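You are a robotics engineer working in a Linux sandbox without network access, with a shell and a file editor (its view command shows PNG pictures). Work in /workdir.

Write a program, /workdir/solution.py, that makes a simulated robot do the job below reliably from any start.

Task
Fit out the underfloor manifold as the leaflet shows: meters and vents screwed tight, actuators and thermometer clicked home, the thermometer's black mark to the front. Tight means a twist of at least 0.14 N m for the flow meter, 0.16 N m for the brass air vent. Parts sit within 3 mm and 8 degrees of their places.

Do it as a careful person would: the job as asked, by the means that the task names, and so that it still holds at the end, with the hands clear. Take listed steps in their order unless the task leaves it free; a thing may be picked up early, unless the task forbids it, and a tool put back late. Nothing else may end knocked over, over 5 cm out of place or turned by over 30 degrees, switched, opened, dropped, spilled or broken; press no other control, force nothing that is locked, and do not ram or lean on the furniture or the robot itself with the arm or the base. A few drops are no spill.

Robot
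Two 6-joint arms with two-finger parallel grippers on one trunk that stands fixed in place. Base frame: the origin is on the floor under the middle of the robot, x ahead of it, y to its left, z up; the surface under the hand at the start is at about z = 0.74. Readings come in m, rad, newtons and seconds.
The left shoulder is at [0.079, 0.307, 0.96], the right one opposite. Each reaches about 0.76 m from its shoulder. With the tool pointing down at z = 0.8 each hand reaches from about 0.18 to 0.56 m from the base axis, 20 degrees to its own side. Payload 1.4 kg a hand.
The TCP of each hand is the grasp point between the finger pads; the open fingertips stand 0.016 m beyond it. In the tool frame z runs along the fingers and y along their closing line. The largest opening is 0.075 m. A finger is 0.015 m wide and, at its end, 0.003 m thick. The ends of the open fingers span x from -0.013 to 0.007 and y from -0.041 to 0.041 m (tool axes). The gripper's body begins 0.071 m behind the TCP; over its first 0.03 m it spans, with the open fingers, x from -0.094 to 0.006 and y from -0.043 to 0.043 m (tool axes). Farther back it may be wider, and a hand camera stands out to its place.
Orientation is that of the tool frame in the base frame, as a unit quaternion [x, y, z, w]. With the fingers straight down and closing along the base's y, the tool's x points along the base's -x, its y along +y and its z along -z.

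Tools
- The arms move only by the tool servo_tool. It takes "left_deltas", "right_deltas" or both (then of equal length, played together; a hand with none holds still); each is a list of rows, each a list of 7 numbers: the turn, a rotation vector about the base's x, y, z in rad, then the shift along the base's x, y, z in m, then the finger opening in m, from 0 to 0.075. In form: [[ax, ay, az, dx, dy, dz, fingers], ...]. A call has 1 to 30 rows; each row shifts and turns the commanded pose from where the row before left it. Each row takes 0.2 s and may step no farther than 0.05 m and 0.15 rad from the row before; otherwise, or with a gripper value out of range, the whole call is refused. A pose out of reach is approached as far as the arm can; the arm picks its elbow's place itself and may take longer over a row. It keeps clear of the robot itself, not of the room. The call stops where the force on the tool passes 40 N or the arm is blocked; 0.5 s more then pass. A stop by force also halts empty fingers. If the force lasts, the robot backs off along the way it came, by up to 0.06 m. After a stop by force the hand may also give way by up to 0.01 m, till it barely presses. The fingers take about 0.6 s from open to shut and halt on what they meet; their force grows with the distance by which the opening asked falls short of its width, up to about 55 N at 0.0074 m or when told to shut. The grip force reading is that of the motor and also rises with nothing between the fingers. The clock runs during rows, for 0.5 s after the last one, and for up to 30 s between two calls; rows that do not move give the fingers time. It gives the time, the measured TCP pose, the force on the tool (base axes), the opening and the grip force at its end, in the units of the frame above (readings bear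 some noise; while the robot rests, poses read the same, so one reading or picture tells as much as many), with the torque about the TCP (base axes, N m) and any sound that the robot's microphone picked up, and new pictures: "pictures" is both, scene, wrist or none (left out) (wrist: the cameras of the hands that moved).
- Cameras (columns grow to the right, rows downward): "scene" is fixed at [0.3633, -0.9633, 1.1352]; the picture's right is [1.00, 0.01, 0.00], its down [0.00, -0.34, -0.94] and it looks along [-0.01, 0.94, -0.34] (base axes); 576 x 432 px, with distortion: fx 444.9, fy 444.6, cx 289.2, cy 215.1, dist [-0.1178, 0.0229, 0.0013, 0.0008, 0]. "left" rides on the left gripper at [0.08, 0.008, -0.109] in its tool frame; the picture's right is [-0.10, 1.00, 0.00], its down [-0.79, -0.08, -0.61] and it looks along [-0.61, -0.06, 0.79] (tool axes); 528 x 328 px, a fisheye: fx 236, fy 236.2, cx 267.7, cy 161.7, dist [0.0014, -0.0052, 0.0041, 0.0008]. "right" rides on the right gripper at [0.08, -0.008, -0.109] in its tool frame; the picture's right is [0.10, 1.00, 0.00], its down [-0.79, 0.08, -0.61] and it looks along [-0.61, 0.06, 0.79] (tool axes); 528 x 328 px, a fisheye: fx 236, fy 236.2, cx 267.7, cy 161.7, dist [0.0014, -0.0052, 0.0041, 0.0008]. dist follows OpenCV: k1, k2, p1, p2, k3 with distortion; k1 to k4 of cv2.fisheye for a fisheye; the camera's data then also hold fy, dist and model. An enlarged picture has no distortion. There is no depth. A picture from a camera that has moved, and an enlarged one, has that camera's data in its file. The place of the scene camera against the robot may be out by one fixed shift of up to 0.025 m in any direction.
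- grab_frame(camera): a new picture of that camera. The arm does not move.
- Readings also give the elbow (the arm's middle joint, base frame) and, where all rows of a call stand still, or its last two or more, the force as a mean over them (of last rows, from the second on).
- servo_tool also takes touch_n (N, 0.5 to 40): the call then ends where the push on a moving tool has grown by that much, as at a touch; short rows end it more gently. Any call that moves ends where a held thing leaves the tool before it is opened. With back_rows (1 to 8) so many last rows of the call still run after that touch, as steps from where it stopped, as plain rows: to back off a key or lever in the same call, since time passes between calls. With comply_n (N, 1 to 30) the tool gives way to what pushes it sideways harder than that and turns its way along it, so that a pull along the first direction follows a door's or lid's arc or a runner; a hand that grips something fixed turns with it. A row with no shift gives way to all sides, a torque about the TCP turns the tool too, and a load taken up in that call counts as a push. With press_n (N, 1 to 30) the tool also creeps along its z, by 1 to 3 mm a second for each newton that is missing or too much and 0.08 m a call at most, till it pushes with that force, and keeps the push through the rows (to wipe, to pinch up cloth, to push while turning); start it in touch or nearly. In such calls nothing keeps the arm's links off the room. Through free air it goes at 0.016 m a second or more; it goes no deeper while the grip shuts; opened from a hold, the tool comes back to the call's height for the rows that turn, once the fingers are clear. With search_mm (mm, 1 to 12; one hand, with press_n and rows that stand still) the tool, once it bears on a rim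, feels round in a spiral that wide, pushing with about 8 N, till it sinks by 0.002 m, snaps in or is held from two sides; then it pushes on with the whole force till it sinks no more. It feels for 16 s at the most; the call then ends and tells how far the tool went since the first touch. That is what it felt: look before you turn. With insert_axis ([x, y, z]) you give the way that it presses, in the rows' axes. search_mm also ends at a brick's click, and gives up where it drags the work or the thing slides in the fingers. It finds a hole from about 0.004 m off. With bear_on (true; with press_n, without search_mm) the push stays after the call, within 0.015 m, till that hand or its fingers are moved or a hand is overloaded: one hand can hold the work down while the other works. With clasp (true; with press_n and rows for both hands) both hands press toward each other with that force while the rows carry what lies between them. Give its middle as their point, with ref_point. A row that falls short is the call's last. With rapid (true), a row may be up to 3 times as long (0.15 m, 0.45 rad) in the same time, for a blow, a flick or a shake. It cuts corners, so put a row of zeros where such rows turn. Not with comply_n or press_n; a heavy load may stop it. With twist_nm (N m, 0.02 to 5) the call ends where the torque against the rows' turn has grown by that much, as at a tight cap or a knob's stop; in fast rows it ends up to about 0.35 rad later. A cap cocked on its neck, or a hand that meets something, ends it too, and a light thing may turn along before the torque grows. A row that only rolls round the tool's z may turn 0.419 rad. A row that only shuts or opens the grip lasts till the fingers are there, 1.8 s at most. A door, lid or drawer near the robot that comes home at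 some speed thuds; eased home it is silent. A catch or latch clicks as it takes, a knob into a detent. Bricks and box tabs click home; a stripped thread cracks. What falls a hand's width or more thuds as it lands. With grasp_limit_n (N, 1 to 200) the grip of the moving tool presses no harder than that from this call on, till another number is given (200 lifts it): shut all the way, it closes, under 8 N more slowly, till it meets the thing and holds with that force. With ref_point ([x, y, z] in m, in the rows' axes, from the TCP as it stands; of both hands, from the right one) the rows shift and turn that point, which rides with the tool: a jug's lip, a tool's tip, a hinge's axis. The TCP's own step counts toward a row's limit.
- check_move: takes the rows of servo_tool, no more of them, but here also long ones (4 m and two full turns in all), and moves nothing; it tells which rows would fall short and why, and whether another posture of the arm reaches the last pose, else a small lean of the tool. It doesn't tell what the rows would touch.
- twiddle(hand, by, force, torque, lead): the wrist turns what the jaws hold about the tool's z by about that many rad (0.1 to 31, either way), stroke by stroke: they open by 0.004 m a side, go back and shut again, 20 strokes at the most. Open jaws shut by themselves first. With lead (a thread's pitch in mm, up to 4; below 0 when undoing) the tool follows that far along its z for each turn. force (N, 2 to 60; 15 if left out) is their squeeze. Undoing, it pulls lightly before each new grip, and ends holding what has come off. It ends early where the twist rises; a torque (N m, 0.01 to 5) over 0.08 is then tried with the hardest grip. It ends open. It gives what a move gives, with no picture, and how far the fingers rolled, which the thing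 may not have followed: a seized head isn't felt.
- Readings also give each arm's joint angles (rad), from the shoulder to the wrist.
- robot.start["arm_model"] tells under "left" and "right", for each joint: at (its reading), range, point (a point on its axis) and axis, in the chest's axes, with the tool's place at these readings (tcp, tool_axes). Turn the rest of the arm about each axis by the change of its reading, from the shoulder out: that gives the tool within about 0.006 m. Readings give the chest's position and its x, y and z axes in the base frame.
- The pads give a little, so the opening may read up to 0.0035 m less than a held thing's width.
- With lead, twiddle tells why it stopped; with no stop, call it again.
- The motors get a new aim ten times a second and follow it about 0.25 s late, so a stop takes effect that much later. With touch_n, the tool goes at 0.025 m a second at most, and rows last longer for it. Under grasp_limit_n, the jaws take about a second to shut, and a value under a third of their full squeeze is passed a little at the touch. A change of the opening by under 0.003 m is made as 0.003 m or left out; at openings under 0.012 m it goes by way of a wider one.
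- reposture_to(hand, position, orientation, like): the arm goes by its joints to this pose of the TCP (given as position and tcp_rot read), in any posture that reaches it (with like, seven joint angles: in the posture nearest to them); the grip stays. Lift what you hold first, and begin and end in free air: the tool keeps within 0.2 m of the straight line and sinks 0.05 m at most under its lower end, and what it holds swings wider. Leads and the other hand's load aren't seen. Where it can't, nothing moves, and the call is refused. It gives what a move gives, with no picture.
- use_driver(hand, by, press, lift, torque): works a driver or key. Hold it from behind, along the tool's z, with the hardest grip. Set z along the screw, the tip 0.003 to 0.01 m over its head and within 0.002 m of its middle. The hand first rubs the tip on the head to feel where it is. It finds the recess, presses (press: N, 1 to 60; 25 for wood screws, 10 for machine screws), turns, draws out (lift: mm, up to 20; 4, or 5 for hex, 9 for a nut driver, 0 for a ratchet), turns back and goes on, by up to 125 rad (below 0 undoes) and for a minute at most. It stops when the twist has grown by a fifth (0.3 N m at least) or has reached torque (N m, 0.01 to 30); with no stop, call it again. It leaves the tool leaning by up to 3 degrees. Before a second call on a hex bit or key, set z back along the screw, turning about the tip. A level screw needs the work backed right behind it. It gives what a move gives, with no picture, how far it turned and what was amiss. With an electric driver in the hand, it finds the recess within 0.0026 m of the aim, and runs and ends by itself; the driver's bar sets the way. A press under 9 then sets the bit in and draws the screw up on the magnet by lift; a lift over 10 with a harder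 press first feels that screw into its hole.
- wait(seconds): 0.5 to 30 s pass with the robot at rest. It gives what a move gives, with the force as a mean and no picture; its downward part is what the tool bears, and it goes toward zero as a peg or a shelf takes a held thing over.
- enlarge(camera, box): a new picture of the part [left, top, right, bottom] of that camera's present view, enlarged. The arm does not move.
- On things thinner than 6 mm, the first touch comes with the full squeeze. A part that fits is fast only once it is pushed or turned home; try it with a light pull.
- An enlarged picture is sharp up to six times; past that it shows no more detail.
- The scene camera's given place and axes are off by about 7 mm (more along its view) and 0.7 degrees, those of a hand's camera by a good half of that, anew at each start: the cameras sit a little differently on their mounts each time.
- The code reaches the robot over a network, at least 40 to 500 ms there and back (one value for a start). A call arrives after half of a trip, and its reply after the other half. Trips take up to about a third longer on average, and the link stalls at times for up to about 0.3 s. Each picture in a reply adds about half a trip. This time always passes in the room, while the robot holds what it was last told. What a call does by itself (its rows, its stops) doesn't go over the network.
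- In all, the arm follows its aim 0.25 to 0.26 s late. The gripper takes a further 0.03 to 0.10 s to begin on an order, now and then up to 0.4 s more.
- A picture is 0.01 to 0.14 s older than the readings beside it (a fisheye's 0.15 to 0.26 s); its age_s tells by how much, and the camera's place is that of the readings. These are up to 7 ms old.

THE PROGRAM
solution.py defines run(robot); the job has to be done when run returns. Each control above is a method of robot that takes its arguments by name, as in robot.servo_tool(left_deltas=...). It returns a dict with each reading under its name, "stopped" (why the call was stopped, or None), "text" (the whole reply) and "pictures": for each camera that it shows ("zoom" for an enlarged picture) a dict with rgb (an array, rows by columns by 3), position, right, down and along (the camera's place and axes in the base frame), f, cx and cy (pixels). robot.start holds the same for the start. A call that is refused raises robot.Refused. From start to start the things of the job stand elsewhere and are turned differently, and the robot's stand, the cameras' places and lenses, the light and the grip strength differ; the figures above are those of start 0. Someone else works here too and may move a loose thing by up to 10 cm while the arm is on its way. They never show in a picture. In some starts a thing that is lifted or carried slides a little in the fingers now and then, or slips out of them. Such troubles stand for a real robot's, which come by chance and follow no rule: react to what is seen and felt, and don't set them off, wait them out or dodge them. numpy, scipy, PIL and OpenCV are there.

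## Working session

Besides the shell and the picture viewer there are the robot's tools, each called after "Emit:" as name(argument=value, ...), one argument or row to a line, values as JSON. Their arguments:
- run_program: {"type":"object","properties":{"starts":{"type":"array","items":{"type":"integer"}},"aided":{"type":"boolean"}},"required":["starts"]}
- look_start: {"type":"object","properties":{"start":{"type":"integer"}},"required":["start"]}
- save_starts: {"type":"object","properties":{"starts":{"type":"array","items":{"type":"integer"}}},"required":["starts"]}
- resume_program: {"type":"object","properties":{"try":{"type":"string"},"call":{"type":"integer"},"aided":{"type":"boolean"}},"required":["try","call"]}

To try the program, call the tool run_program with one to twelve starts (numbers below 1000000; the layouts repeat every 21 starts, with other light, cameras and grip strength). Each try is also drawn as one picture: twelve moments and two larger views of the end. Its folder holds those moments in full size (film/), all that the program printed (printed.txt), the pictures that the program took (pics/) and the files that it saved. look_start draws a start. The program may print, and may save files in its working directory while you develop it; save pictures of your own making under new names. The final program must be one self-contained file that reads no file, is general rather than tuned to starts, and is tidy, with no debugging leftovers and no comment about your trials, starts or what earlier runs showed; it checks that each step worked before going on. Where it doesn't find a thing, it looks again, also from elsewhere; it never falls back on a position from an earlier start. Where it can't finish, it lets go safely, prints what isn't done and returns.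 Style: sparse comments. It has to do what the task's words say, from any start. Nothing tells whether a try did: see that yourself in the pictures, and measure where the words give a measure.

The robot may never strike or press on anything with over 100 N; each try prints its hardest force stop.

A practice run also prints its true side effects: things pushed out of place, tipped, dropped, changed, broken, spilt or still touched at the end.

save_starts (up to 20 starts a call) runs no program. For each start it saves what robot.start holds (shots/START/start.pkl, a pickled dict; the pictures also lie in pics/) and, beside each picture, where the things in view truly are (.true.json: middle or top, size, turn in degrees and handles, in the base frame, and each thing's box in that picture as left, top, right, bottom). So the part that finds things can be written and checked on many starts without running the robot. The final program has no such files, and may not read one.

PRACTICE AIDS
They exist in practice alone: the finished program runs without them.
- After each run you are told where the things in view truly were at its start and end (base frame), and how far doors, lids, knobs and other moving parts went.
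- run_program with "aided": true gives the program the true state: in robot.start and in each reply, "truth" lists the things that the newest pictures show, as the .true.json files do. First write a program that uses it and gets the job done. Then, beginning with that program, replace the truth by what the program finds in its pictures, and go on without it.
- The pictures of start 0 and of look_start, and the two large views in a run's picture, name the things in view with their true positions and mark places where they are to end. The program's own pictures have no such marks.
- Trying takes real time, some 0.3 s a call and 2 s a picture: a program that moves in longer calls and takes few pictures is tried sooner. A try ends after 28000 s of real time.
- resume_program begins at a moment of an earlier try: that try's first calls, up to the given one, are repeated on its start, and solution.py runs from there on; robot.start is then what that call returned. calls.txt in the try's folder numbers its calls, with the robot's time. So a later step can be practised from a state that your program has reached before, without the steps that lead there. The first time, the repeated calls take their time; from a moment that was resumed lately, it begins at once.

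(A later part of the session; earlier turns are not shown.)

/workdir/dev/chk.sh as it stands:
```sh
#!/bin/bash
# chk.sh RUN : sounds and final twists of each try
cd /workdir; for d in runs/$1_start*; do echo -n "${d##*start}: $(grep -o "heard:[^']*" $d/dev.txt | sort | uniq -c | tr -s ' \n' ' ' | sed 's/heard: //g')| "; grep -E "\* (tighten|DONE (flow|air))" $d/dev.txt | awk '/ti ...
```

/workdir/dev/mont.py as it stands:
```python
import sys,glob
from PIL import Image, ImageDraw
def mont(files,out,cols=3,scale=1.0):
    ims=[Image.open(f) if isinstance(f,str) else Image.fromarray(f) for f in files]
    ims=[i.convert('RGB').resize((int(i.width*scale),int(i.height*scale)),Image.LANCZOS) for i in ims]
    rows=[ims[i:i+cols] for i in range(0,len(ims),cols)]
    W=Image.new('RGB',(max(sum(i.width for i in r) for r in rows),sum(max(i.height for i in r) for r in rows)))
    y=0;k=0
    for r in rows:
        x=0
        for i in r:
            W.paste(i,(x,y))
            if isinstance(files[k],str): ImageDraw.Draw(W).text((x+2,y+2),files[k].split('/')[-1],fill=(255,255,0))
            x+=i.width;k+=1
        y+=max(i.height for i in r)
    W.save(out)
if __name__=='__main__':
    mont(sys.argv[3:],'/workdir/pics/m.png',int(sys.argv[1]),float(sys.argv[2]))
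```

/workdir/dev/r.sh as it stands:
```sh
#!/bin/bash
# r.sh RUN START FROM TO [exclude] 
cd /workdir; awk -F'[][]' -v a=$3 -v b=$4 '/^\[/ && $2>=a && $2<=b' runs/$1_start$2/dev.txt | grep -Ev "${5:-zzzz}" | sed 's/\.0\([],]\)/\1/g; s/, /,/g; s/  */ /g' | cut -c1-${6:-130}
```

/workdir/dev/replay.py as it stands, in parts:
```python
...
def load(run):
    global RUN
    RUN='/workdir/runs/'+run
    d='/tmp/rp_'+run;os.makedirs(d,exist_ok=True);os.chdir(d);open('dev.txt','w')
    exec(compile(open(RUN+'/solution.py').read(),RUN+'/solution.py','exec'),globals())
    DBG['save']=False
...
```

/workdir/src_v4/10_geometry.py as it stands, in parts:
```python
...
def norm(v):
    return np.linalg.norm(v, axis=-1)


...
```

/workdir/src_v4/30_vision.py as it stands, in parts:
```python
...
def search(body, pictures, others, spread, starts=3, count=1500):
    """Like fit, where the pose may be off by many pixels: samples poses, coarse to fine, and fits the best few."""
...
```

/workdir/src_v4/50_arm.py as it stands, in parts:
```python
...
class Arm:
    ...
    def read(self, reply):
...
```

Emit:
run_program(
  starts=[57,58,59,60,61,62,63,64,65,66],
)

```text
start 57: the program ran to its end; ended at 2172 s after 1444 calls; force stops 0; side effects: none; picture: runs/027_start57/film.png
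truly, at the start (base frame, m): underfloor manifold middle [0.515, 0.02, 0.8], turned -89.0 degrees; red locking collar middle [0.324, 0.137, 0.749], turned -119.0 degrees; red locking collar middle [0.318, -0.13, 0.749], turned 162.0 degrees; red locking collar middle [0.287, 0.016, 0.749], turned 170.0 degrees; red locking collar middle [0.354, -0.302, 0.749], turned 7.0 degrees; grey adapter ring middle [0.378, -0.452, 0.747], turned -88.0 degrees; grey adapter ring middle [0.355, -0.199, 0.747], turned -47.0 degrees; grey adapter ring middle [0.558, -0.457, 0.747], turned 149.0 degrees; grey adapter ring middle [0.304, -0.38, 0.747], turned 105.0 degrees; flow meter middle [0.372, 0.41, 0.787], turned -83.0 degrees; flow meter middle [0.432, 0.417, 0.787], turned -83.0 degrees; flow meter middle [0.379, 0.355, 0.787], turned -83.0 degrees; flow meter middle [0.439, 0.363, 0.787], turned -83.0 degrees; brass air vent middle [0.392, 0.298, 0.784], turned -83.0 degrees; brass air vent middle [0.461, 0.307, 0.784], turned -83.0 degrees; dial thermometer middle [0.516, 0.393, 0.761], turned -83.0 degrees
truly, at the end (base frame, m): underfloor manifold middle [0.436, 0.035, 0.8], turned -87.0 degrees; red locking collar middle [0.48, 0.119, 0.875], turned -73.0 degrees; red locking collar middle [0.488, -0.046, 0.875], turned 164.0 degrees; red locking collar middle [0.484, 0.065, 0.875], turned -143.0 degrees; red locking collar middle [0.485, 0.009, 0.875], turned 40.0 degrees; grey adapter ring middle [0.387, 0.06, 0.83], turned 49.0 degrees; grey adapter ring middle [0.392, -0.05, 0.83], turned -31.0 degrees; grey adapter ring middle [0.389, 0.004, 0.83], turned -149.0 degrees; grey adapter ring middle [0.384, 0.114, 0.83], turned -148.0 degrees; flow meter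 middle [0.483, 0.064, 0.875], turned -148.0 degrees; flow meter middle [0.48, 0.119, 0.875], turned -133.0 degrees; flow meter middle [0.488, -0.046, 0.875], turned -150.0 degrees; flow meter middle [0.485, 0.009, 0.875], turned -131.0 degrees; brass air vent middle [0.491, -0.109, 0.872], turned -146.0 degrees; brass air vent middle [0.395, -0.113, 0.847], turned -147.0 degrees; dial thermometer middle [0.478, 0.175, 0.859], turned -87.0 degrees
The manifold is fitted out.

start 58: the program ran to its end; ended at 2074 s after 1688 calls; force stops 0; side effects: none; picture: runs/027_start58/film.png
truly, at the start (base frame, m): underfloor manifold middle [0.505, 0.123, 0.8], turned -90.0 degrees; red locking collar middle [0.648, 0.038, 0.749], turned -67.0 degrees; red locking collar middle [0.379, -0.188, 0.749], turned 124.0 degrees; red locking collar middle [0.299, -0.044, 0.749], turned 96.0 degrees; grey adapter ring middle [0.333, 0.228, 0.747], turned -49.0 degrees; grey adapter ring middle [0.628, -0.25, 0.747], turned 12.0 degrees; grey adapter ring middle [0.335, -0.32, 0.747], turned 19.0 degrees; grey adapter ring middle [0.359, -0.122, 0.747], turned 140.0 degrees; flow meter middle [0.321, 0.512, 0.787], turned -77.0 degrees; flow meter middle [0.379, 0.525, 0.787], turned -77.0 degrees; flow meter middle [0.333, 0.458, 0.787], turned -77.0 degrees; flow meter middle [0.391, 0.472, 0.787], turned -77.0 degrees; brass air vent middle [0.35, 0.403, 0.784], turned -77.0 degrees; brass air vent middle [0.418, 0.418, 0.784], turned -77.0 degrees; dial thermometer middle [0.465, 0.509, 0.761], turned -77.0 degrees; white actuator middle [0.511, -0.224, 0.765], turned -94.0 degrees
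truly, at the end (base frame, m): underfloor manifold middle [0.438, 0.069, 0.8], turned -87.0 degrees; red locking collar middle [0.483, 0.154, 0.875], turned 43.0 degrees; red locking collar middle [0.489, -0.01, 0.875], turned -46.0 degrees; red locking collar middle [0.487, 0.043, 0.875], turned 141.0 degrees; red locking collar middle [0.485, 0.099, 0.875], turned 144.0 degrees; grey adapter ring middle [0.385, 0.15, 0.83], turned -61.0 degrees; grey adapter ring middle [0.39, 0.039, 0.83], turned 58.0 degrees; grey adapter ring middle [0.388, 0.094, 0.83], turned 67.0 degrees; grey adapter ring middle [0.393, -0.015, 0.83], turned 143.0 degrees; flow meter middle [0.484, 0.099, 0.875], turned -142.0 degrees; flow meter middle [0.482, 0.154, 0.875], turned -132.0 degrees; flow meter middle [0.489, -0.011, 0.875], turned -147.0 degrees; flow meter middle [0.487, 0.044, 0.875], turned -144.0 degrees; brass air vent middle [0.492, -0.074, 0.872], turned -161.0 degrees; brass air vent middle [0.396, -0.079, 0.847], turned -133.0 degrees; dial thermometer middle [0.479, 0.209, 0.859], turned -87.0 degrees
Setback: the locking collar sits awkwardly in the fingers.
The manifold is fitted out.

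start 59: the program ran to its end; ended at 2572 s after 1461 calls; force stops 0; side effects: none; picture: runs/027_start59/film.png
truly, at the start (base frame, m): underfloor manifold middle [0.502, 0.016, 0.8], turned -89.0 degrees; red locking collar middle [0.675, 0.073, 0.749], turned -3.0 degrees; red locking collar middle [0.336, 0.086, 0.749], turned 155.0 degrees; red locking collar middle [0.296, 0.202, 0.749], turned -176.0 degrees; red locking collar middle [0.324, -0.197, 0.749], turned -142.0 degrees; grey adapter ring middle [0.323, -0.078, 0.747], turned -55.0 degrees; grey adapter ring middle [0.353, -0.309, 0.747], turned -18.0 degrees; grey adapter ring middle [0.29, -0.282, 0.747], turned 146.0 degrees; grey adapter ring middle [0.353, -0.394, 0.747], turned -40.0 degrees; flow meter middle [0.354, 0.391, 0.787], turned -73.0 degrees; flow meter middle [0.412, 0.409, 0.787], turned -73.0 degrees; flow meter middle [0.371, 0.338, 0.787], turned -73.0 degrees; flow meter middle [0.428, 0.356, 0.787], turned -73.0 degrees; brass air vent middle [0.393, 0.284, 0.784], turned -73.0 degrees; brass air vent middle [0.46, 0.305, 0.784], turned -73.0 degrees; dial thermometer middle [0.498, 0.399, 0.761], turned -73.0 degrees
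truly, at the end (base frame, m): underfloor manifold middle [0.436, 0.004, 0.8], turned -91.0 degrees; red locking collar middle [0.486, 0.03, 0.875], turned 24.0 degrees; red locking collar middle [0.483, -0.025, 0.875], turned 104.0 degrees; red locking collar middle [0.486, 0.086, 0.875], turned -118.0 degrees; red locking collar middle [0.482, -0.08, 0.875], turned -125.0 degrees; grey adapter ring middle [0.39, 0.089, 0.83], turned -43.0 degrees; grey adapter ring middle [0.389, 0.032, 0.83], turned 55.0 degrees; grey adapter ring middle [0.387, -0.021, 0.83], turned 159.0 degrees; grey adapter ring middle [0.386, -0.078, 0.83], turned 47.0 degrees; flow meter middle [0.485, 0.031, 0.875], turned -136.0 degrees; flow meter middle [0.486, 0.086, 0.875], turned -119.0 degrees; flow meter middle [0.482, -0.079, 0.875], turned -145.0 degrees; flow meter middle [0.484, -0.024, 0.875], turned -121.0 degrees; brass air vent middle [0.481, -0.143, 0.872], turned -150.0 degrees; brass air vent middle [0.385, -0.14, 0.847], turned -136.0 degrees; dial thermometer middle [0.488, 0.141, 0.859], turned -91.0 degrees
The manifold is fitted out.

start 60: the program ran to its end; ended at 2105 s after 1449 calls; force stops 0; side effects: none; picture: runs/027_start60/film.png
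truly, at the start (base frame, m): underfloor manifold middle [0.417, 0.025, 0.8], turned -87.0 degrees; red locking collar middle [0.275, 0.329, 0.749], turned 1.0 degrees; red locking collar middle [0.608, 0.078, 0.749], turned -140.0 degrees; red locking collar middle [0.247, 0.053, 0.749], turned 49.0 degrees; red locking collar middle [0.266, 0.124, 0.749], turned -98.0 degrees; grey adapter ring middle [0.564, -0.396, 0.747], turned 42.0 degrees; grey adapter ring middle [0.718, -0.191, 0.747], turned -68.0 degrees; grey adapter ring middle [0.249, -0.193, 0.747], turned -119.0 degrees; grey adapter ring middle [0.643, -0.181, 0.747], turned -166.0 degrees; flow meter middle [0.345, 0.449, 0.787], turned -70.0 degrees; flow meter middle [0.401, 0.47, 0.787], turned -70.0 degrees; flow meter middle [0.363, 0.398, 0.787], turned -70.0 degrees; flow meter middle [0.42, 0.418, 0.787], turned -70.0 degrees; brass air vent middle [0.388, 0.345, 0.784], turned -70.0 degrees; brass air vent middle [0.454, 0.369, 0.784], turned -70.0 degrees; dial thermometer middle [0.488, 0.464, 0.761], turned -70.0 degrees
truly, at the end (base frame, m): underfloor manifold middle [0.417, 0.025, 0.8], turned -87.0 degrees; red locking collar middle [0.463, 0.056, 0.875], turned -86.0 degrees; red locking collar middle [0.461, 0.111, 0.875], turned -105.0 degrees; red locking collar middle [0.47, -0.054, 0.875], turned 8.0 degrees; red locking collar middle [0.467, 0.0, 0.875], turned -142.0 degrees; grey adapter ring middle [0.368, 0.049, 0.83], turned 89.0 degrees; grey adapter ring middle [0.373, -0.06, 0.83], turned -41.0 degrees; grey adapter ring middle [0.364, 0.106, 0.83], turned -59.0 degrees; grey adapter ring middle [0.37, -0.005, 0.83], turned -135.0 degrees; flow meter middle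 [0.464, 0.055, 0.875], turned -118.0 degrees; flow meter middle [0.461, 0.11, 0.875], turned -117.0 degrees; flow meter middle [0.47, -0.054, 0.875], turned -131.0 degrees; flow meter middle [0.467, 0.001, 0.875], turned -130.0 degrees; brass air vent middle [0.474, -0.118, 0.872], turned -132.0 degrees; brass air vent middle [0.378, -0.123, 0.847], turned -133.0 degrees; dial thermometer middle [0.457, 0.166, 0.859], turned -87.0 degrees
Setback: the adapter ring sits awkwardly in the fingers.
Setback: the adapter ring has moved.
Setback: the adapter ring is hard to get at.
The manifold is fitted out.

start 61: the program ran to its end; ended at 3098 s after 1912 calls; force stops 0; side effects: none; picture: runs/027_start61/film.png
truly, at the start (base frame, m): underfloor manifold middle [0.49, 0.131, 0.8], turned -87.0 degrees; red locking collar middle [0.336, 0.113, 0.749], turned 138.0 degrees; red locking collar middle [0.659, 0.186, 0.749], turned 116.0 degrees; red locking collar middle [0.305, 0.328, 0.749], turned 180.0 degrees; red locking collar middle [0.307, 0.015, 0.749], turned -30.0 degrees; grey adapter ring middle [0.387, -0.319, 0.747], turned -48.0 degrees; grey adapter ring middle [0.666, -0.122, 0.747], turned 67.0 degrees; grey adapter ring middle [0.572, -0.322, 0.747], turned -39.0 degrees; grey adapter ring middle [0.336, -0.124, 0.747], turned -41.0 degrees; flow meter middle [0.493, 0.609, 0.787], turned -121.0 degrees; flow meter middle [0.544, 0.578, 0.787], turned -121.0 degrees; flow meter middle [0.464, 0.562, 0.787], turned -121.0 degrees; flow meter middle [0.515, 0.531, 0.787], turned -121.0 degrees; brass air vent middle [0.438, 0.51, 0.784], turned -121.0 degrees; brass air vent middle [0.498, 0.474, 0.784], turned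 -121.0 degrees; dial thermometer middle [0.594, 0.506, 0.761], turned -121.0 degrees
truly, at the end (base frame, m): underfloor manifold middle [0.432, 0.06, 0.8], turned -89.0 degrees; red locking collar middle [0.477, -0.298, 0.749], turned 48.0 degrees; red locking collar middle [0.452, 0.392, 0.749], turned 176.0 degrees; red locking collar middle [0.305, 0.328, 0.749], turned 180.0 degrees; red locking collar middle [0.342, 0.42, 0.749], turned 44.0 degrees; grey adapter ring middle [0.387, -0.319, 0.747], turned -48.0 degrees; grey adapter ring middle [0.361, -0.267, 0.747], turned 80.0 degrees; grey adapter ring middle [0.572, -0.322, 0.747], turned -39.0 degrees; grey adapter ring middle [0.461, -0.405, 0.747], turned -87.0 degrees; flow meter middle [0.479, 0.088, 0.875], turned 137.0 degrees; flow meter middle [0.481, -0.022, 0.875], turned -98.0 degrees; flow meter middle [0.478, 0.143, 0.875], turned 163.0 degrees; flow meter middle [0.48, 0.033, 0.875], turned 148.0 degrees; brass air vent middle [0.44, -0.052, 0.776], turned -149.0 degrees; dial thermometer middle [0.594, 0.506, 0.761], turned -121.0 degrees; white actuator middle [0.359, -0.429, 0.765], turned 95.0 degrees
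Setback: the actuator is askew in the fingers.
Setback: the actuator slipped out of the fingers.
Setback: the actuator slipped out of the fingers.
Setback: the adapter ring sits awkwardly in the fingers.
Setback: the flow meter slipped out of the fingers.
Setback: the flow meter sits awkwardly in the fingers.
Setback: the air vent has not stayed in its seat.
Setback: there is no way to get at the air vent.
Setback: there is no way to get at the air vent.
Setback: there is no way to get at the air vent.
Setback: there is no way to get at the air vent.
Setback: there is no way to get at the air vent.
Setback: there is no way to get at the air vent.
Setback: there is no way to get at the air vent.
Setback: there is no way to get at the air vent.
Setback: there is no way to get at the air vent.
Setback: there is no way to get at the air vent.
Setback: there is no way to get at the air vent.
Setback: there is no way to get at the air vent.
Setback: there is no way to get at the air vent.
Setback: there is no way to get at the air vent.
Setback: there is no way to get at the air vent.
Not done: air vent, locking collar, locking collar, locking collar, locking collar, thermometer, adapter ring, adapter ring, adapter ring, adapter ring, actuator, actuator, actuator, actuator.

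start 62: the program ran to its end; ended at 2053 s after 1498 calls; force stops 0; side effects: none; picture: runs/027_start62/film.png
truly, at the start (base frame, m): underfloor manifold middle [0.47, 0.093, 0.8], turned -87.0 degrees; red locking collar middle [0.331, 0.186, 0.749], turned -163.0 degrees; red locking collar middle [0.61, 0.027, 0.749], turned 32.0 degrees; red locking collar middle [0.326, -0.094, 0.749], turned 31.0 degrees; red locking collar middle [0.301, 0.125, 0.749], turned 4.0 degrees; grey adapter ring middle [0.253, 0.071, 0.747], turned 102.0 degrees; grey adapter ring middle [0.388, -0.388, 0.747], turned -136.0 degrees; grey adapter ring middle [0.252, -0.221, 0.747], turned 33.0 degrees; grey adapter ring middle [0.551, -0.206, 0.747], turned 102.0 degrees; flow meter middle [0.389, 0.471, 0.787], turned -67.0 degrees; flow meter middle [0.444, 0.495, 0.787], turned -67.0 degrees; flow meter middle [0.411, 0.421, 0.787], turned -67.0 degrees; flow meter middle [0.466, 0.444, 0.787], turned -67.0 degrees; brass air vent middle [0.438, 0.369, 0.784], turned -67.0 degrees; brass air vent middle [0.503, 0.397, 0.784], turned -67.0 degrees; dial thermometer middle [0.531, 0.495, 0.761], turned -67.0 degrees
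truly, at the end (base frame, m): underfloor manifold middle [0.433, 0.061, 0.8], turned -87.0 degrees; red locking collar middle [0.477, 0.146, 0.875], turned -85.0 degrees; red locking collar middle [0.482, 0.035, 0.875], turned 66.0 degrees; red locking collar middle [0.48, 0.091, 0.875], turned 64.0 degrees; red locking collar middle [0.485, -0.019, 0.875], turned -69.0 degrees; grey adapter ring middle [0.38, 0.141, 0.83], turned 135.0 degrees; grey adapter ring middle [0.388, -0.025, 0.83], turned -44.0 degrees; grey adapter ring middle [0.385, 0.03, 0.83], turned 7.0 degrees; grey adapter ring middle [0.383, 0.085, 0.83], turned 135.0 degrees; flow meter middle [0.479, 0.09, 0.875], turned -118.0 degrees; flow meter middle [0.477, 0.145, 0.875], turned -117.0 degrees; flow meter middle [0.484, -0.02, 0.875], turned -120.0 degrees; flow meter middle [0.482, 0.035, 0.875], turned -131.0 degrees; brass air vent middle [0.487, -0.083, 0.872], turned -132.0 degrees; brass air vent middle [0.392, -0.088, 0.847], turned -133.0 degrees; dial thermometer middle [0.474, 0.201, 0.859], turned -87.0 degrees
The manifold is fitted out.

start 63: the program ran to its end; ended at 4406 s after 2712 calls; force stops 0; side effects: none; picture: runs/027_start63/film.png
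truly, at the start (base frame, m): underfloor manifold middle [0.518, -0.005, 0.8], turned -91.0 degrees; red locking collar middle [0.36, 0.054, 0.749], turned -32.0 degrees; red locking collar middle [0.674, -0.023, 0.749], turned -51.0 degrees; red locking collar middle [0.355, -0.237, 0.749], turned 21.0 degrees; red locking collar middle [0.33, -0.387, 0.749], turned -42.0 degrees; grey adapter ring middle [0.283, -0.278, 0.747], turned 73.0 degrees; grey adapter ring middle [0.493, -0.352, 0.747], turned 143.0 degrees; grey adapter ring middle [0.365, -0.17, 0.747], turned 162.0 degrees; grey adapter ring middle [0.41, -0.475, 0.747], turned 49.0 degrees; flow meter middle [0.426, 0.425, 0.787], turned -85.0 degrees; flow meter middle [0.486, 0.43, 0.787], turned -85.0 degrees; flow meter middle [0.431, 0.371, 0.787], turned -85.0 degrees; flow meter middle [0.491, 0.376, 0.787], turned -85.0 degrees; brass air vent middle [0.441, 0.313, 0.784], turned -85.0 degrees; brass air vent middle [0.51, 0.319, 0.784], turned -85.0 degrees; dial thermometer middle [0.569, 0.402, 0.761], turned -85.0 degrees
truly, at the end (base frame, m): underfloor manifold middle [0.428, 0.037, 0.8], turned -91.0 degrees; red locking collar middle [0.475, -0.047, 0.875], turned -78.0 degrees; red locking collar middle [0.478, 0.119, 0.875], turned -94.0 degrees; red locking collar middle [0.477, 0.063, 0.875], turned 36.0 degrees; red locking collar middle [0.475, 0.009, 0.875], turned 31.0 degrees; grey adapter ring middle [0.38, 0.065, 0.83], turned 57.0 degrees; grey adapter ring middle [0.379, 0.01, 0.83], turned -159.0 degrees; grey adapter ring middle [0.381, 0.12, 0.83], turned 117.0 degrees; grey adapter ring middle [0.379, -0.045, 0.83], turned 121.0 degrees; flow meter middle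 [0.476, 0.064, 0.875], turned -117.0 degrees; flow meter middle [0.477, 0.119, 0.875], turned -102.0 degrees; flow meter middle [0.475, -0.046, 0.875], turned -115.0 degrees; flow meter middle [0.476, 0.009, 0.875], turned -135.0 degrees; brass air vent middle [0.474, -0.109, 0.872], turned -162.0 degrees; brass air vent middle [0.378, -0.108, 0.847], turned -136.0 degrees; dial thermometer middle [0.478, 0.175, 0.86], turned -91.0 degrees
Setback: the locking collar sits awkwardly in the fingers.
Setback: the actuator slipped out of the fingers.
Setback: the actuator has moved.
Setback: there is no way to get at the actuator.
Setback: there is no way to get at the actuator.
Setback: there is no way to get at the actuator.
Setback: there is no way to get at the actuator.
Setback: there is no way to get at the actuator.
Setback: there is no way to get at the actuator.
Setback: there is no way to get at the actuator.
Setback: there is no way to get at the actuator.
Setback: there is no way to get at the actuator.
Setback: there is no way to get at the actuator.
Setback: there is no way to get at the actuator.
Setback: there is no way to get at the actuator.
Setback: there is no way to get at the actuator.
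Setback: there is no way to get at the actuator.
Setback: there is no way to get at the actuator.
Not done: actuator.

start 64: the program ran to its end; ended at 2663 s after 1488 calls; force stops 0; side effects: none; picture: runs/027_start64/film.png
truly, at the start (base frame, m): underfloor manifold middle [0.541, 0.026, 0.8], turned -92.0 degrees; red locking collar middle [0.349, 0.094, 0.749], turned -87.0 degrees; red locking collar middle [0.384, 0.001, 0.749], turned -7.0 degrees; red locking collar middle [0.327, -0.051, 0.749], turned -128.0 degrees; red locking collar middle [0.355, 0.15, 0.749], turned 30.0 degrees; grey adapter ring middle [0.47, -0.397, 0.747], turned 145.0 degrees; grey adapter ring middle [0.403, -0.138, 0.747], turned 179.0 degrees; grey adapter ring middle [0.607, -0.403, 0.747], turned -89.0 degrees; grey adapter ring middle [0.413, -0.236, 0.747], turned 73.0 degrees; flow meter middle [0.401, 0.444, 0.787], turned -74.0 degrees; flow meter middle [0.459, 0.461, 0.787], turned -74.0 degrees; flow meter middle [0.417, 0.391, 0.787], turned -74.0 degrees; flow meter middle [0.474, 0.408, 0.787], turned -74.0 degrees; brass air vent middle [0.438, 0.337, 0.784], turned -74.0 degrees; brass air vent middle [0.505, 0.356, 0.784], turned -74.0 degrees; dial thermometer middle [0.545, 0.45, 0.761], turned -74.0 degrees
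truly, at the end (base frame, m): underfloor manifold middle [0.435, 0.05, 0.8], turned -90.0 degrees; red locking collar middle [0.484, 0.077, 0.875], turned -129.0 degrees; red locking collar middle [0.483, 0.022, 0.875], turned -35.0 degrees; red locking collar middle [0.482, -0.033, 0.875], turned -146.0 degrees; red locking collar middle [0.483, 0.132, 0.875], turned 14.0 degrees; grey adapter ring middle [0.386, 0.023, 0.83], turned -161.0 degrees; grey adapter ring middle [0.386, 0.077, 0.83], turned -142.0 degrees; grey adapter ring middle [0.386, -0.033, 0.83], turned -28.0 degrees; grey adapter ring middle [0.386, 0.132, 0.83], turned 118.0 degrees; flow meter middle [0.483, 0.077, 0.875], turned -125.0 degrees; flow meter middle [0.483, 0.132, 0.875], turned -140.0 degrees; flow meter middle [0.482, -0.033, 0.875], turned -135.0 degrees; flow meter middle [0.483, 0.022, 0.875], turned -131.0 degrees; brass air vent middle [0.482, -0.096, 0.872], turned -141.0 degrees; brass air vent middle [0.386, -0.096, 0.847], turned -137.0 degrees; dial thermometer middle [0.483, 0.188, 0.859], turned -90.0 degrees
Setback: the locking collar has slid in the fingers.
The manifold is fitted out.

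start 65: the program ran to its end; ended at 2249 s after 1593 calls; force stops 0; side effects: none; picture: runs/027_start65/film.png
truly, at the start (base frame, m): underfloor manifold middle [0.572, 0.009, 0.8], turned -91.0 degrees; red locking collar middle [0.769, 0.235, 0.749], turned 177.0 degrees; red locking collar middle [0.346, -0.181, 0.749], turned 156.0 degrees; red locking collar middle [0.343, 0.079, 0.749], turned -13.0 degrees; red locking collar middle [0.356, -0.064, 0.749], turned 64.0 degrees; grey adapter ring middle [0.586, -0.414, 0.747], turned 112.0 degrees; grey adapter ring middle [0.414, -0.119, 0.747], turned 101.0 degrees; grey adapter ring middle [0.407, 0.056, 0.747], turned 130.0 degrees; grey adapter ring middle [0.414, -0.479, 0.747], turned 92.0 degrees; flow meter middle [0.409, 0.416, 0.787], turned -96.0 degrees; flow meter middle [0.468, 0.41, 0.787], turned -96.0 degrees; flow meter middle [0.403, 0.361, 0.787], turned -96.0 degrees; flow meter middle [0.463, 0.355, 0.787], turned -96.0 degrees; brass air vent middle [0.403, 0.303, 0.784], turned -96.0 degrees; brass air vent middle [0.472, 0.296, 0.784], turned -96.0 degrees; dial thermometer middle [0.545, 0.367, 0.761], turned -96.0 degrees
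truly, at the end (base frame, m): underfloor manifold middle [0.441, 0.028, 0.8], turned -81.0 degrees; red locking collar middle [0.493, 0.007, 0.875], turned 136.0 degrees; red locking collar middle [0.501, -0.047, 0.875], turned 151.0 degrees; red locking collar middle [0.484, 0.062, 0.875], turned -5.0 degrees; red locking collar middle [0.475, 0.117, 0.875], turned 117.0 degrees; grey adapter ring middle [0.397, -0.007, 0.83], turned -179.0 degrees; grey adapter ring middle [0.389, 0.047, 0.83], turned 111.0 degrees; grey adapter ring middle [0.379, 0.101, 0.83], turned 109.0 degrees; grey adapter ring middle [0.406, -0.062, 0.83], turned 174.0 degrees; flow meter middle [0.475, 0.117, 0.875], turned -139.0 degrees; flow meter middle [0.484, 0.063, 0.875], turned 160.0 degrees; flow meter middle [0.492, 0.008, 0.875], turned -138.0 degrees; flow meter middle [0.501, -0.046, 0.875], turned -155.0 degrees; brass air vent middle [0.416, -0.124, 0.847], turned -156.0 degrees; brass air vent middle [0.511, -0.109, 0.872], turned -119.0 degrees; dial thermometer middle [0.466, 0.172, 0.859], turned -80.0 degrees
The manifold is fitted out.

start 66: the program ran to its end; ended at 1923 s after 1476 calls; force stops 0; side effects: none; picture: runs/027_start66/film.png
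truly, at the start (base frame, m): underfloor manifold middle [0.494, 0.077, 0.8], turned -94.0 degrees; red locking collar middle [0.262, 0.199, 0.749], turned 17.0 degrees; red locking collar middle [0.289, -0.091, 0.749], turned -67.0 degrees; red locking collar middle [0.316, 0.072, 0.749], turned -144.0 degrees; red locking collar middle [0.336, 0.21, 0.749], turned 166.0 degrees; grey adapter ring middle [0.312, -0.39, 0.747], turned 171.0 degrees; grey adapter ring middle [0.327, -0.032, 0.747], turned -102.0 degrees; grey adapter ring middle [0.463, -0.312, 0.747], turned -46.0 degrees; grey adapter ring middle [0.568, -0.387, 0.747], turned -91.0 degrees; flow meter middle [0.27, 0.465, 0.787], turned -55.0 degrees; flow meter middle [0.32, 0.5, 0.787], turned -55.0 degrees; flow meter middle [0.302, 0.42, 0.787], turned -55.0 degrees; flow meter middle [0.351, 0.455, 0.787], turned -55.0 degrees; brass air vent middle [0.339, 0.376, 0.784], turned -55.0 degrees; brass air vent middle [0.397, 0.416, 0.784], turned -55.0 degrees; dial thermometer middle [0.405, 0.517, 0.761], turned -55.0 degrees
truly, at the end (base frame, m): underfloor manifold middle [0.434, 0.053, 0.8], turned -95.0 degrees; red locking collar middle [0.483, 0.076, 0.875], turned 72.0 degrees; red locking collar middle [0.479, 0.02, 0.875], turned -13.0 degrees; red locking collar middle [0.475, -0.034, 0.875], turned -179.0 degrees; red locking collar middle [0.49, 0.13, 0.875], turned -138.0 degrees; grey adapter ring middle [0.384, 0.029, 0.83], turned -121.0 degrees; grey adapter ring middle [0.393, 0.14, 0.83], turned -63.0 degrees; grey adapter ring middle [0.388, 0.084, 0.83], turned -5.0 degrees; grey adapter ring middle [0.378, -0.025, 0.83], turned -37.0 degrees; flow meter middle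 [0.479, 0.021, 0.875], turned 177.0 degrees; flow meter middle [0.489, 0.131, 0.875], turned -113.0 degrees; flow meter middle [0.474, -0.034, 0.875], turned -154.0 degrees; flow meter middle [0.484, 0.076, 0.875], turned -100.0 degrees; brass air vent middle [0.469, -0.097, 0.872], turned -167.0 degrees; brass air vent middle [0.373, -0.088, 0.847], turned -125.0 degrees; dial thermometer middle [0.494, 0.186, 0.859], turned -95.0 degrees
The manifold is fitted out.
```

```bash
cd /workdir; dev/chk.sh 027 | cut -c1-120; n=$(grep "has not stayed" runs/027_start61/dev.txt | head -1 | sed 's/^\[\([0-9]*\).*/\1/'); echo $n; dev/r.sh 027 61 $((n-32)) $((n+12)) 'fit#[0-9]+ (lock|adap|actu|rack|finger)' 150 | tail -58
```

```text
57:  5 snap | 0.38 0.42 0.77 0.34 0.43 0.41 
58:  5 snap | 0.34 0.34 0.34 0.25 0.36 0.37 
59:  5 snap | 0.35 0.44 0.39 0.34 0.34 0.34 
60:  5 snap | 0.41 0.29 0.42 0.39 0.44 0.35 
61:  1 thud | 0.46 0.47 0.36 0.40 0.50 
62:  5 snap | 0.41 0.42 0.36 0.44 0.38 0.39 
63:  4 snap 1 thud | 0.37 0.44 0.75 0.45 0.39 0.41 
64:  5 snap | 0.41 0.41 0.36 0.48 0.47 0.41 
65:  5 snap | 0.36 0.34 0.37 0.35 0.36 0.34 
66:  5 snap | 0.42 0.45 0.41 0.43 0.41 0.41 
1025
[993] fit#308 air vent s=0.72 n=153 u=0 d=[-0.1,-0.2,0] [-0.1,0,0]
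[993] * take vent@[496,473,784] l [491,471,800] az 29 lean 30 room 122
[994] send 4 lag [0.1,-1.1,2.1] [-0,-0.2,-0.5] F [-0.69,-0.74,0.62] T [-0.02,0.01,0] gap 43.2/0N
[995] send 2 lag [-0.5,-1,2.7] [-0.1,0.2,-0.2] F [-0.2,-0.3,1.6] T [-0.01,0.05,0.01] gap 43.2/0N
[996] send 2 lag [-0.5,-0.8,2.3] [-0.2,0.3,-0.1] F [-0.5,0.2,1] T [-0.02,0.01,-0.04] gap 43.2/0N
[997] send 2 lag [-0.2,-0.6,2.1] [-0.2,0.4,-0.1] F [0.1,-0.8,1.3] T [-0.03,0.03,-0.03] gap 43.2/0N
[998] send 2 lag [-1.1,-0.7,2.5] [-0.2,0.4,-0.1] F [-0.3,-0.5,1] T [-0.03,0.01,-0.03] gap 43.2/0N
[998] feel left -0.5 lag [-1.1,-0.7,2.5] [-0.2,0.4,-0.1] F [-0.3,-0.5,1] T [-0.03,0.01,-0.03] gap 43.2/0N
[999] send 2 lag [-1.2,0.4,1.8] [-0.2,0.2,-0] F [-0.8,-0.2,1.6] T [-0.01,0.02,-0.02] gap 43.2/0N
[999] feel left -1.1 lag [-1.2,0.4,1.8] [-0.2,0.2,-0] F [-0.8,-0.2,1.6] T [-0.01,0.02,-0.02] gap 43.2/0N
[1000] send 2 lag [-0.9,-0.6,1.5] [-0.2,0.1,-0.1] F [0.32,-0.18,1.5] T [0.02,0.03,-0.03] gap 30.8/24N
[1000] grasp 29.9 lag [-0.9,-0.6,1.5] [-0.2,0.1,-0.1] F [0.32,-0.18,1.5] T [0.02,0.03,-0.03] gap 30.8/24N
[1001] send 4 lag [1.9,0.8,-2.2] [0,-0.4,-0.1] F [0.3,-0.2,-2] T [0,-0.03,-0.05] gap 30.8/25N
[1004] fit#309 air vent s=0.64 n=146 u=0 d=[0.1,0.1,0.3] [-0.3,0.3,0]
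[1004] grip True [17.5,0,41.1] tilt [-28.9,0.2]
[1004] * insert air vent l [478,-83,886] az -59 lean 30 room 24
[1005] send 22 lag [-0.4,5.5,-2.2] [0.3,0.4,0.9] F [0.47,0.03,-0.36] T [0.04,0,-0.03] gap 30.6/25N
[1007] fit#310 manifold s=0.64 n=362 u=3 d=[1.1,2.1,0.3] [0,0,0.2]
[1007] fit#311 air vent s=0.71 n=140 u=1 d=[0,-0,-1.7] [-0.1,-0.2,0]
[1007] grip True [18.3,0.1,42.6] tilt [-28.7,0.1]
[1007] sight [-3.4,-2.6,26] tilt [0.3,-0]
[1008] send 1 lag [2.6,1,0.6] [-0.5,-0.3,0.5] F [-3.5,3.2,-1.9] T [-0.01,-0.04,0.04] gap 30.6/24N
[1009] send 2 lag [-1.2,2.8,-5.6] [0.6,1,0.3] F [1.9,-1.5,-1] T [0.04,0.04,-0.01] gap 30.6/25N
[1010] send 2 lag [-1.2,2.1,-0.4] [0.4,0.7,0.3] F [-2,2.5,-1.4] T [0.01,0.03,0.02] gap 30.6/24N
[1011] send 2 lag [-0.8,2.3,1.8] [0.3,0.6,0.4] F [-0.1,-0.6,0] T [0.06,0.02,0.01] gap 30.6/24N
[1012] send 2 lag [-1.8,2.2,-3.1] [0.7,1,0.2] F [2.4,-2.1,-2.2] T [0,0.02,-0.01] gap 30.6/24N
[1012] feel left -3.9 lag [-1.8,2.2,-3.1] [0.7,1,0.2] F [2.4,-2.1,-2.2] T [0,0.02,-0.01] gap 30.6/24N
[1015] fit#312 manifold s=0.66 n=334 u=2 d=[0.1,-1.3,0.9] [-0.1,-0.1,-0.1]
[1015] fit#313 air vent s=0.72 n=138 u=0 d=[0,0,-0] [0,-0,-0]
[1015] grip True [18.3,0.1,42.6] tilt [-28.7,0]
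[1015] sight [-1.1,-0.1,9] tilt [0.5,-0.4]
[1016] send 2 lag [-3.5,3,-4.4] [0.5,1.1,0.2] F [2,-1.5,-1.1] T [0.03,0.05,0] gap 30.6/24N
[1017] send 2 lag [-2.4,2.6,-0.2] [0.2,0.7,0.1] F [-2.4,1.8,-1.4] T [0.02,0.06,0.02] gap 30.8/25N
[1018] send 2 lag [-3.1,2.9,-0.8] [0.4,0.9,0.1] F [0.8,-1.5,-0.6] T [0.04,0.07,-0.02] gap 30.8/25N
[1019] send 2 lag [-3.3,3,-0.1] [0.3,0.9,0.1] F [-0.8,0.9,-1.8] T [0.04,0.06,-0.01] gap 30.8/25N
[1020] send 2 lag [-3.8,3.6,0.1] [0.3,0.9,0.1] F [0.9,-0.7,4.6] T [0.04,0.06,0] gap 30.8/26N
[1020] feel left -0.1 lag [-3.8,3.6,0.1] [0.3,0.9,0.1] F [0.9,-0.7,4.6] T [0.04,0.06,0] gap 30.8/26N
[1020] feel left -0.1 lag [-3.8,3.6,0.1] [0.3,0.9,0.1] F [0.9,-0.7,4.6] T [0.04,0.06,0] gap 30.8/26N
[1021] send 2 lag [-1.3,1.8,-0.9] [-0,0.3,0.2] F [1.59,-1.46,1.04] T [-0.02,0.06,0.05] gap 39.0/0N
[1022] send 4 lag [1,-0.2,3.7] [-1.1,-0.8,0.2] F [-3.8,3.8,-0.9] T [-0.03,-0.02,0.01] gap 39.0/0N
[1025] fit#314 manifold s=0.65 n=248 u=1 d=[-1.5,0.6,-1.1] [0.2,0.2,-0]
[1025] fit#315 air vent s=0.19 n=149 u=0 d=[-0,0,0.2] [-0.2,-0.4,-0]
[1025] * TROUBLE the air vent has not stayed in its seat
[1026] send 3 lag [-2.7,3.7,-3.4] [0.5,0.5,0.2] F [3.7,-2.9,1.5] T [0.03,0.03,0.02] gap 39.0/0N
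[1027] send 5 lag [4.1,-2.9,6] [-1.3,-1.4,0.2] F [-3.4,2.4,-2.3] T [-0.04,-0.03,-0.01] gap 39.0/0N
[1028] send 8 lag [2.5,-2.8,2] [-0.6,-0.8,-0.7] F [1.43,-0.74,-0.23] T [-0.03,0,-0.04] gap 78.2/0N
[1030] fit#316 manifold s=0.51 n=815 u=0 d=[0.5,0.5,0.4] [0,-0.1,0]
[1031] hunt#317 adapter ring s=0.64 c=0.89 n=121 at [459,-411,738] tilt 0
[1032] hunt#318 adapter ring s=0.60 c=0.89 n=113 at [569,-324,741] tilt 1
[1033] hunt#319 adapter ring s=0.00 c=0.00 n=0 at [357,-430,740] tilt 0
[1034] hunt#320 air vent s=0.71 c=0.62 n=129 at [423,-28,776] tilt 90
[1035] send 8 lag [-0.5,4.3,-1] [0.6,0.3,-0.6] F [0.75,-0.91,0.58] T [-0.03,0.07,-0.04] gap 78.2/0N
[1037] fit#321 manifold s=0.58 n=616 u=0 d=[-0.5,-1,-0.1] [-0.1,0,-0.1]
```

```bash
cd /workdir && n=$(grep "actuator slipped" runs/027_start63/dev.txt | head -1 | sed 's/^\[\([0-9]*\).*/\1/'); echo $n; dev/r.sh 027 63 $((n-14)) $((n+400)) 'send|feel|fit#|hunt|sight|grip' 150 | grep -i "actu\|way_\|block\|!" | head -24
```

```text
1320
[1307] * take actuator@[642,-359,765] r [637,-358,777] az -15 lean 30 room 34
[1318] * insert actuator r [377,5,877] az 74 lean 30 room 97
[1319] ! servo_tool stopped=stopped in row 6 (right hand): the held thing left the tool; the commanded pose is now the measured one ['heard: thud']
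[1320] * TROUBLE the actuator slipped out of the fingers
[1326] stock - + actuator(L179 az164)@[771,-393,766]
[1330] * take actuator(L93 az-95)@[556,-293,760] r [556,-297,764] az -95 lean -18 room 37
[1340] * insert actuator r [377,7,870] az 59 lean 74 room 53
[1377] ! servo_tool stopped=None ['heard: snap']
[1381] * DONE actuator [28,-48] t=2201 cpu=155
[1402] * stock - actuator(L179 az133)@[777,-271,766] + actuator(L93 az-107)@[791,-325,761]
[1402] * TROUBLE the actuator has moved
[1405] * TROUBLE there is no way to get at the actuator
[1407] * TROUBLE there is no way to get at the actuator
[1409] * TROUBLE there is no way to get at the actuator
[1498] * TROUBLE there is no way to get at the actuator
[1611] * TROUBLE there is no way to get at the actuator
[1714] * TROUBLE there is no way to get at the actuator
```

```bash
cd /workdir && cat > /tmp/o.py <<'E'
import pickle,glob,numpy as np,sys
def calls(run):
    f=open('/workdir/runs/%s/log.pkl'%run,'rb');i=0
    while 1:
        try: n,k,r=pickle.load(f)
        except Exception: return
        if n in('start','note'): continue
        i+=1;yield i,n,k,r
for run in sorted(glob.glob('/workdir/runs/027_*'))+sorted(glob.glob('/workdir/runs/022_*')):
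    run=run.split('/')[-1];seq=[];out=[];tot=0
    for i,n,k,r in calls(run):
        if n in('enlarge','grab_frame'): seq.append((i,r.get('time_s'),np.array(list(r['pictures'].values())[0]['position'])))
        else:
            if len(seq)>2:
                d=np.linalg.norm(np.diff([s[2] for s in seq],axis=0),axis=1)*1e3
                if d[1]>.4: out.append('%d:%s'%(seq[0][0],np.round(d[:7],1).tolist()))
            tot+=bool(seq);seq=[]
    print(run,tot,len(out),' '.join(out[:9]).replace(', ',','))
E
python /tmp/o.py | cut -c1-330
```

```text
027_start57 151 1 167:[0.6,0.7]
027_start58 163 3 196:[0.6,0.5] 932:[1.5,0.4] 1313:[0.7,0.4]
027_start59 155 0 
027_start60 148 1 512:[0.6,0.4]
027_start61 328 2 129:[0.9,0.4] 807:[0.4,0.5]
027_start62 162 3 277:[0.7,0.5,0.1,0.0] 682:[0.1,0.9,0.1] 1088:[0.2,0.4]
027_start63 372 1 181:[4.1,0.9]
027_start64 159 0 
027_start65 167 3 182:[0.0,0.4,0.0] 609:[0.3,0.8] 802:[0.5,0.6]
027_start66 150 8 551:[0.7,0.7] 939:[1.3,0.6] 1047:[0.7,0.4] 1102:[0.6,0.5] 1181:[0.7,0.4] 1266:[0.6,0.5] 1338:[0.4,0.4] 1411:[0.3,0.4,0.2]
022_start36 150 8 57:[0.5,0.5] 708:[0.9,0.5] 819:[0.5,0.4] 917:[0.9,0.6] 1009:[0.7,0.4] 1034:[0.7,0.4] 1335:[0.6,0.5] 1488:[0.5,0.5]
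022_start37 159 0 
022_start38 155 5 171:[0.5,0.6] 299:[0.6,0.6] 743:[2.2,0.5] 1423:[0.3,0.4] 1493:[0.3,0.4]
022_start39 143 8 76:[0.4,0.5] 164:[0.9,0.5,0.3,0.0] 390:[0.8,0.4] 491:[0.6,0.5] 830:[0.5,0.5] 845:[0.9,0.4] 1281:[0.8,0.4] 1336:[0.6,0.4]
022_start40 162 7 247:[0.6,0.5] 550:[0.4,0.7] 848:[0.1,0.7] 946:[0.4,0.7] 1040:[0.1,0.5,0.0,0.0,0.0,0.0,0.0] 1138:[0.4,0.8,0.0] 1174:[0.3,0.5]
022_start41 151 1 416:[0.5,1.3]
022_start55 149 3 620:[0.3,0.4] 690:[0.4,0.5] 1081:[0.5,0.4]
022_start56 199 2 77:[0.1,1.2,0.0] 1520:[2.0,1.2]
```

```bash
cd /workdir && sed -i '/^for run in sorted/,$d' /tmp/o.py && cat >> /tmp/o.py <<'E'
np.set_printoptions(precision=1,suppress=True,linewidth=200)
for i,n,k,r in calls('027_start61'):
    if 1005<=i<=1025:
        if n=='servo_tool': print(i,r['time_s'],'cmd',np.array(k['left_deltas'])[:,3:6].sum(0)*1e3,'pos',np.array(r['left_position'])*1e3,np.degrees(r['left_joint angles'])[[1,3,4]])
        else: p=list(r['pictures'].values())[0];print(i,r.get('time_s'),'cam',np.array(p['position'])*1e3,p.get('age_s'))
E
python /tmp/o.py; d=runs/027_start61/dbg; python dev/mont.py 4 0.8 $d/0311.jpg $d/0312.jpg $d/0313.jpg $d/0315.jpg
```

```text
1005 1453.5 cmd [ -14.5 -570.5   80.1] pos [477.3 -84.3 925. ] [50.6 47.9 49.4]
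1006 None cam [420.8  30.4 971.5] 0.243
1007 None cam [420.9  30.4 971.5] 0.234
1008 1455.4 cmd [ 2.6 -3.5 -2. ] pos [482.8 -90.6 925.2] [52.1 45.5 49.1]
1009 1456.5 cmd [-2.3  1.9 -3. ] pos [476.7 -86.9 916. ] [51.9 47.4 49.3]
1010 1457.5 cmd [ 1.9 -0.9 -2.5] pos [478.6 -88.5 918.7] [52.  46.8 49.2]
1011 1458.6 cmd [ 0.9  0.5 -3. ] pos [479.9 -87.7 917.9] [52.1 46.9 49. ]
1012 1460.0 cmd [ 0.1  0.1 -3. ] pos [479.  -87.8 910. ] [52.3 48.2 48. ]
1013 None cam [423.   27.1 956.4] 0.246
1014 None cam [423.8  26.6 956.5] 0.246
1015 None cam [423.8  26.5 956.5] 0.236
1016 1462.5 cmd [ 0.  -0.6 -2.5] pos [477.3 -87.6 906.2] [51.8 50.  46.6]
1017 1463.5 cmd [ 1.2 -1.1 -1.4] pos [479.6 -89.1 909. ] [51.9 49.4 46.5]
1018 1464.6 cmd [-0.3 -0.1 -2.5] pos [478.6 -88.9 905.9] [51.9 50.  46.2]
1019 1465.7 cmd [ 0.4 -0.3 -1. ] pos [478.7 -89.1 905.7] [51.9 50.  46.1]
1020 1466.8 cmd [ 0.3 -0.2 -0.7] pos [478.5 -88.6 905.1] [51.9 50.  46.1]
1021 1468.0 cmd [0. 0. 0.] pos [481.  -90.4 904.1] [51.9 50.6 44.9]
1022 1469.7 cmd [ 1.9 -0.1 39.1] pos [485.2 -92.5 947.9] [53.6 38.  54.4]
1023 None cam [428.3  23.7 990.8] 0.231
1024 None cam [428.1  23.8 990.8] 0.235
1025 None cam [428.1  23.9 990.9] 0.238
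```

View /workdir/pics/m.png

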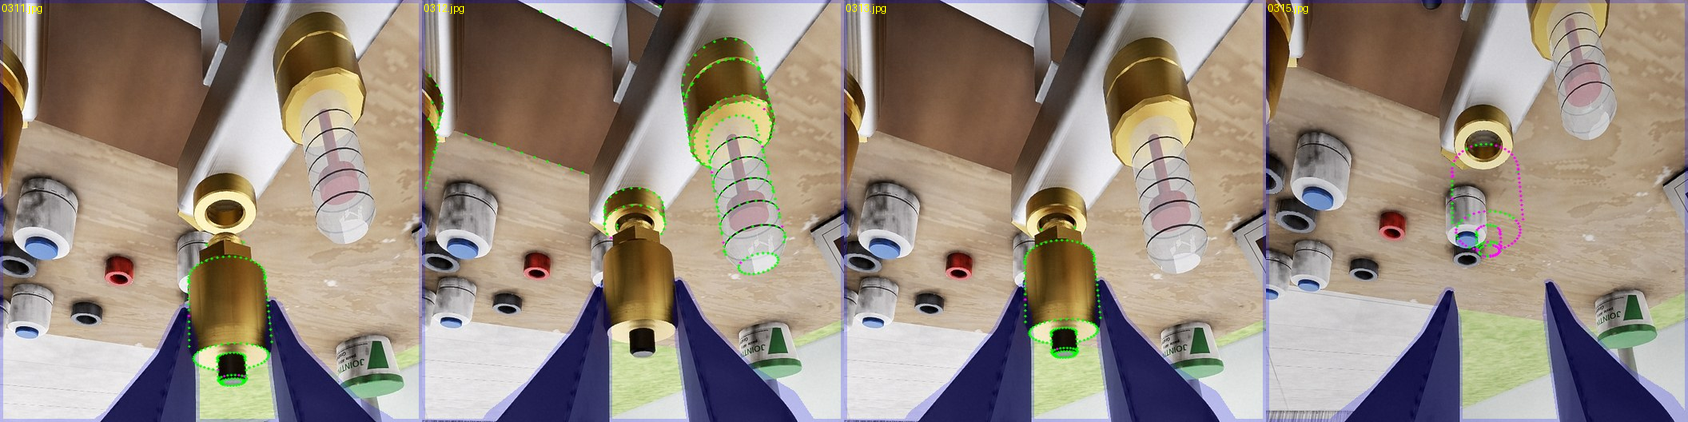

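```bash
cd /workdir && cat > dev/jump.py <<'E'
import re,glob,sys,numpy as np,json
out=[]
for f in sorted(sum([glob.glob('/workdir/runs/%s_*/dev.txt'%r) for r in sys.argv[1:]],[])):
    L=open(f).read().split('\n');cur=None
    for i,l in enumerate(L):
        m=re.search(r'\* insert (flow meter|air vent) ([lr]) .*az (-?\d+) lean (-?\d+) room (-?\d+)',l)
        if m: cur=m;S=[];n=0;continue
        if not cur: continue
        if '] ' in l and ' sight ' in l: n=0
        m=re.search(r'send +\d+ +lag (\[.*?\]) .*gap [\d.]+/(\d+)N',l)
        if m: S.append((np.array(json.loads(m[1])),int(m[2]),n));n+=1
        if len(S)>2 and S[-3][1]>1 and S[-2][1]<=1:
            az=np.radians(int(cur[3]));R=np.array([[np.cos(az),np.sin(az),0],[-np.sin(az),np.cos(az),0]])
            out.append((np.linalg.norm((S[-2][0]-S[-3][0])[:2]),f.split('/')[3],cur[1][-5:],cur[2],int(cur[4]),int(cur[5]),S[-2][2],np.round(R@(S[-2][0]-S[-3][0]),1).tolist(),np.round(R@(S[-1][0]-S[-3][0]),1).tolist(),any('TROUBLE' in x for x in L[i:i+5])));cur=None
print(len(out),np.percentile([o[0] for o in out],[50,90,97]).round(1),'side after rise',np.percentile([abs(o[8][1]) for o in out],[50,90,97,100]).round(1))
for o in sorted(out,reverse=True)[:8]+[o for o in out if o[-1]]: print(round(o[0],1),*o[1:])
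E
python dev/jump.py 019 020 021 022 023 024 027; grep -n -B2 -A14 "def hand_cloud" src/20_shapes.py; grep -n -A3 "^FINGER_OUTLINE\|^PALM_CLOUD\|^FINGER_CLOUD" src/20_shapes.py
```

```text
262 [0.9 2.3 3.8] side after rise [0.9 2.7 3.7 6.1]
6.1 019_start53  vent l 15 30 7 [6.1, -0.1] [11.1, -1.2] False
5.6 021_start17  vent l 22 22 9 [5.6, 0.5] [9.9, 1.6] False
4.6 027_start66  vent l 30 25 3 [3.9, 2.5] [6.5, 3.7] False
4.5 024_start16  vent l 15 29 8 [4.4, -0.5] [8.7, -0.5] False
4.4 019_start34 meter l 8 23 6 [-4.2, -1.2] [-2.1, -0.6] False
4.2 019_start54  vent l 30 24 4 [4.0, 1.3] [10.7, 2.6] False
4.2 022_start39  vent l 22 41 4 [4.2, 0.4] [7.0, 1.0] False
4.0 027_start57  vent l 38 34 4 [3.0, 2.6] [8.1, 4.0] False
1.4 024_start12 meter l 77 43 8 [-1.3, 0.2] [-1.9, 0.6] True
3.1 027_start61  vent l 30 24 5 [2.8, 1.2] [5.7, 2.2] True
278-
279-
280:def hand_cloud(gap):
281-    finger = FINGER_CLOUD + (0, gap / 2, 0)
282-    return np.vstack([finger, finger * (1, -1, 1), PALM_CLOUD])
283-
284-
285-# A finger's outline as its camera sees it: outer edge, tip and inner edge.
286-FINGER_OUTLINE = ([(2.8, 18.2, -34.6), (2.8, 7.8, -9.3), (2.8, 3.6, 14.5)], [(4.4, 0.4, 16), (4.4, 1.8, 16)],
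287-                  [(-10.3, -0.27, 15), (-21.4, 0.05, 4.9), (-45.7, 2.2, -17.9)])
288-
289-
290-def fingertip_shape(gap):
291-    s = Shape("fingertips")
292-    for side, edge in itertools.product((1, -1), FINGER_OUTLINE):
293-        s.outline(np.add(edge, (0, gap / MM / 2, 0)) * (1, side, 1), step=0.3 if len(edge) == 2 else 1, closed=False)
294-    return s
276:FINGER_CLOUD, PALM_CLOUD = finger_cloud(), palm_cloud()
277-PINCH, TIP = np.array([(-1, 0, 9), (0, 0, 16)]) * MM
278-
279-
--
286:FINGER_OUTLINE = ([(2.8, 18.2, -34.6), (2.8, 7.8, -9.3), (2.8, 3.6, 14.5)], [(4.4, 0.4, 16), (4.4, 1.8, 16)],
287-                  [(-10.3, -0.27, 15), (-21.4, 0.05, 4.9), (-45.7, 2.2, -17.9)])
288-
289-
```

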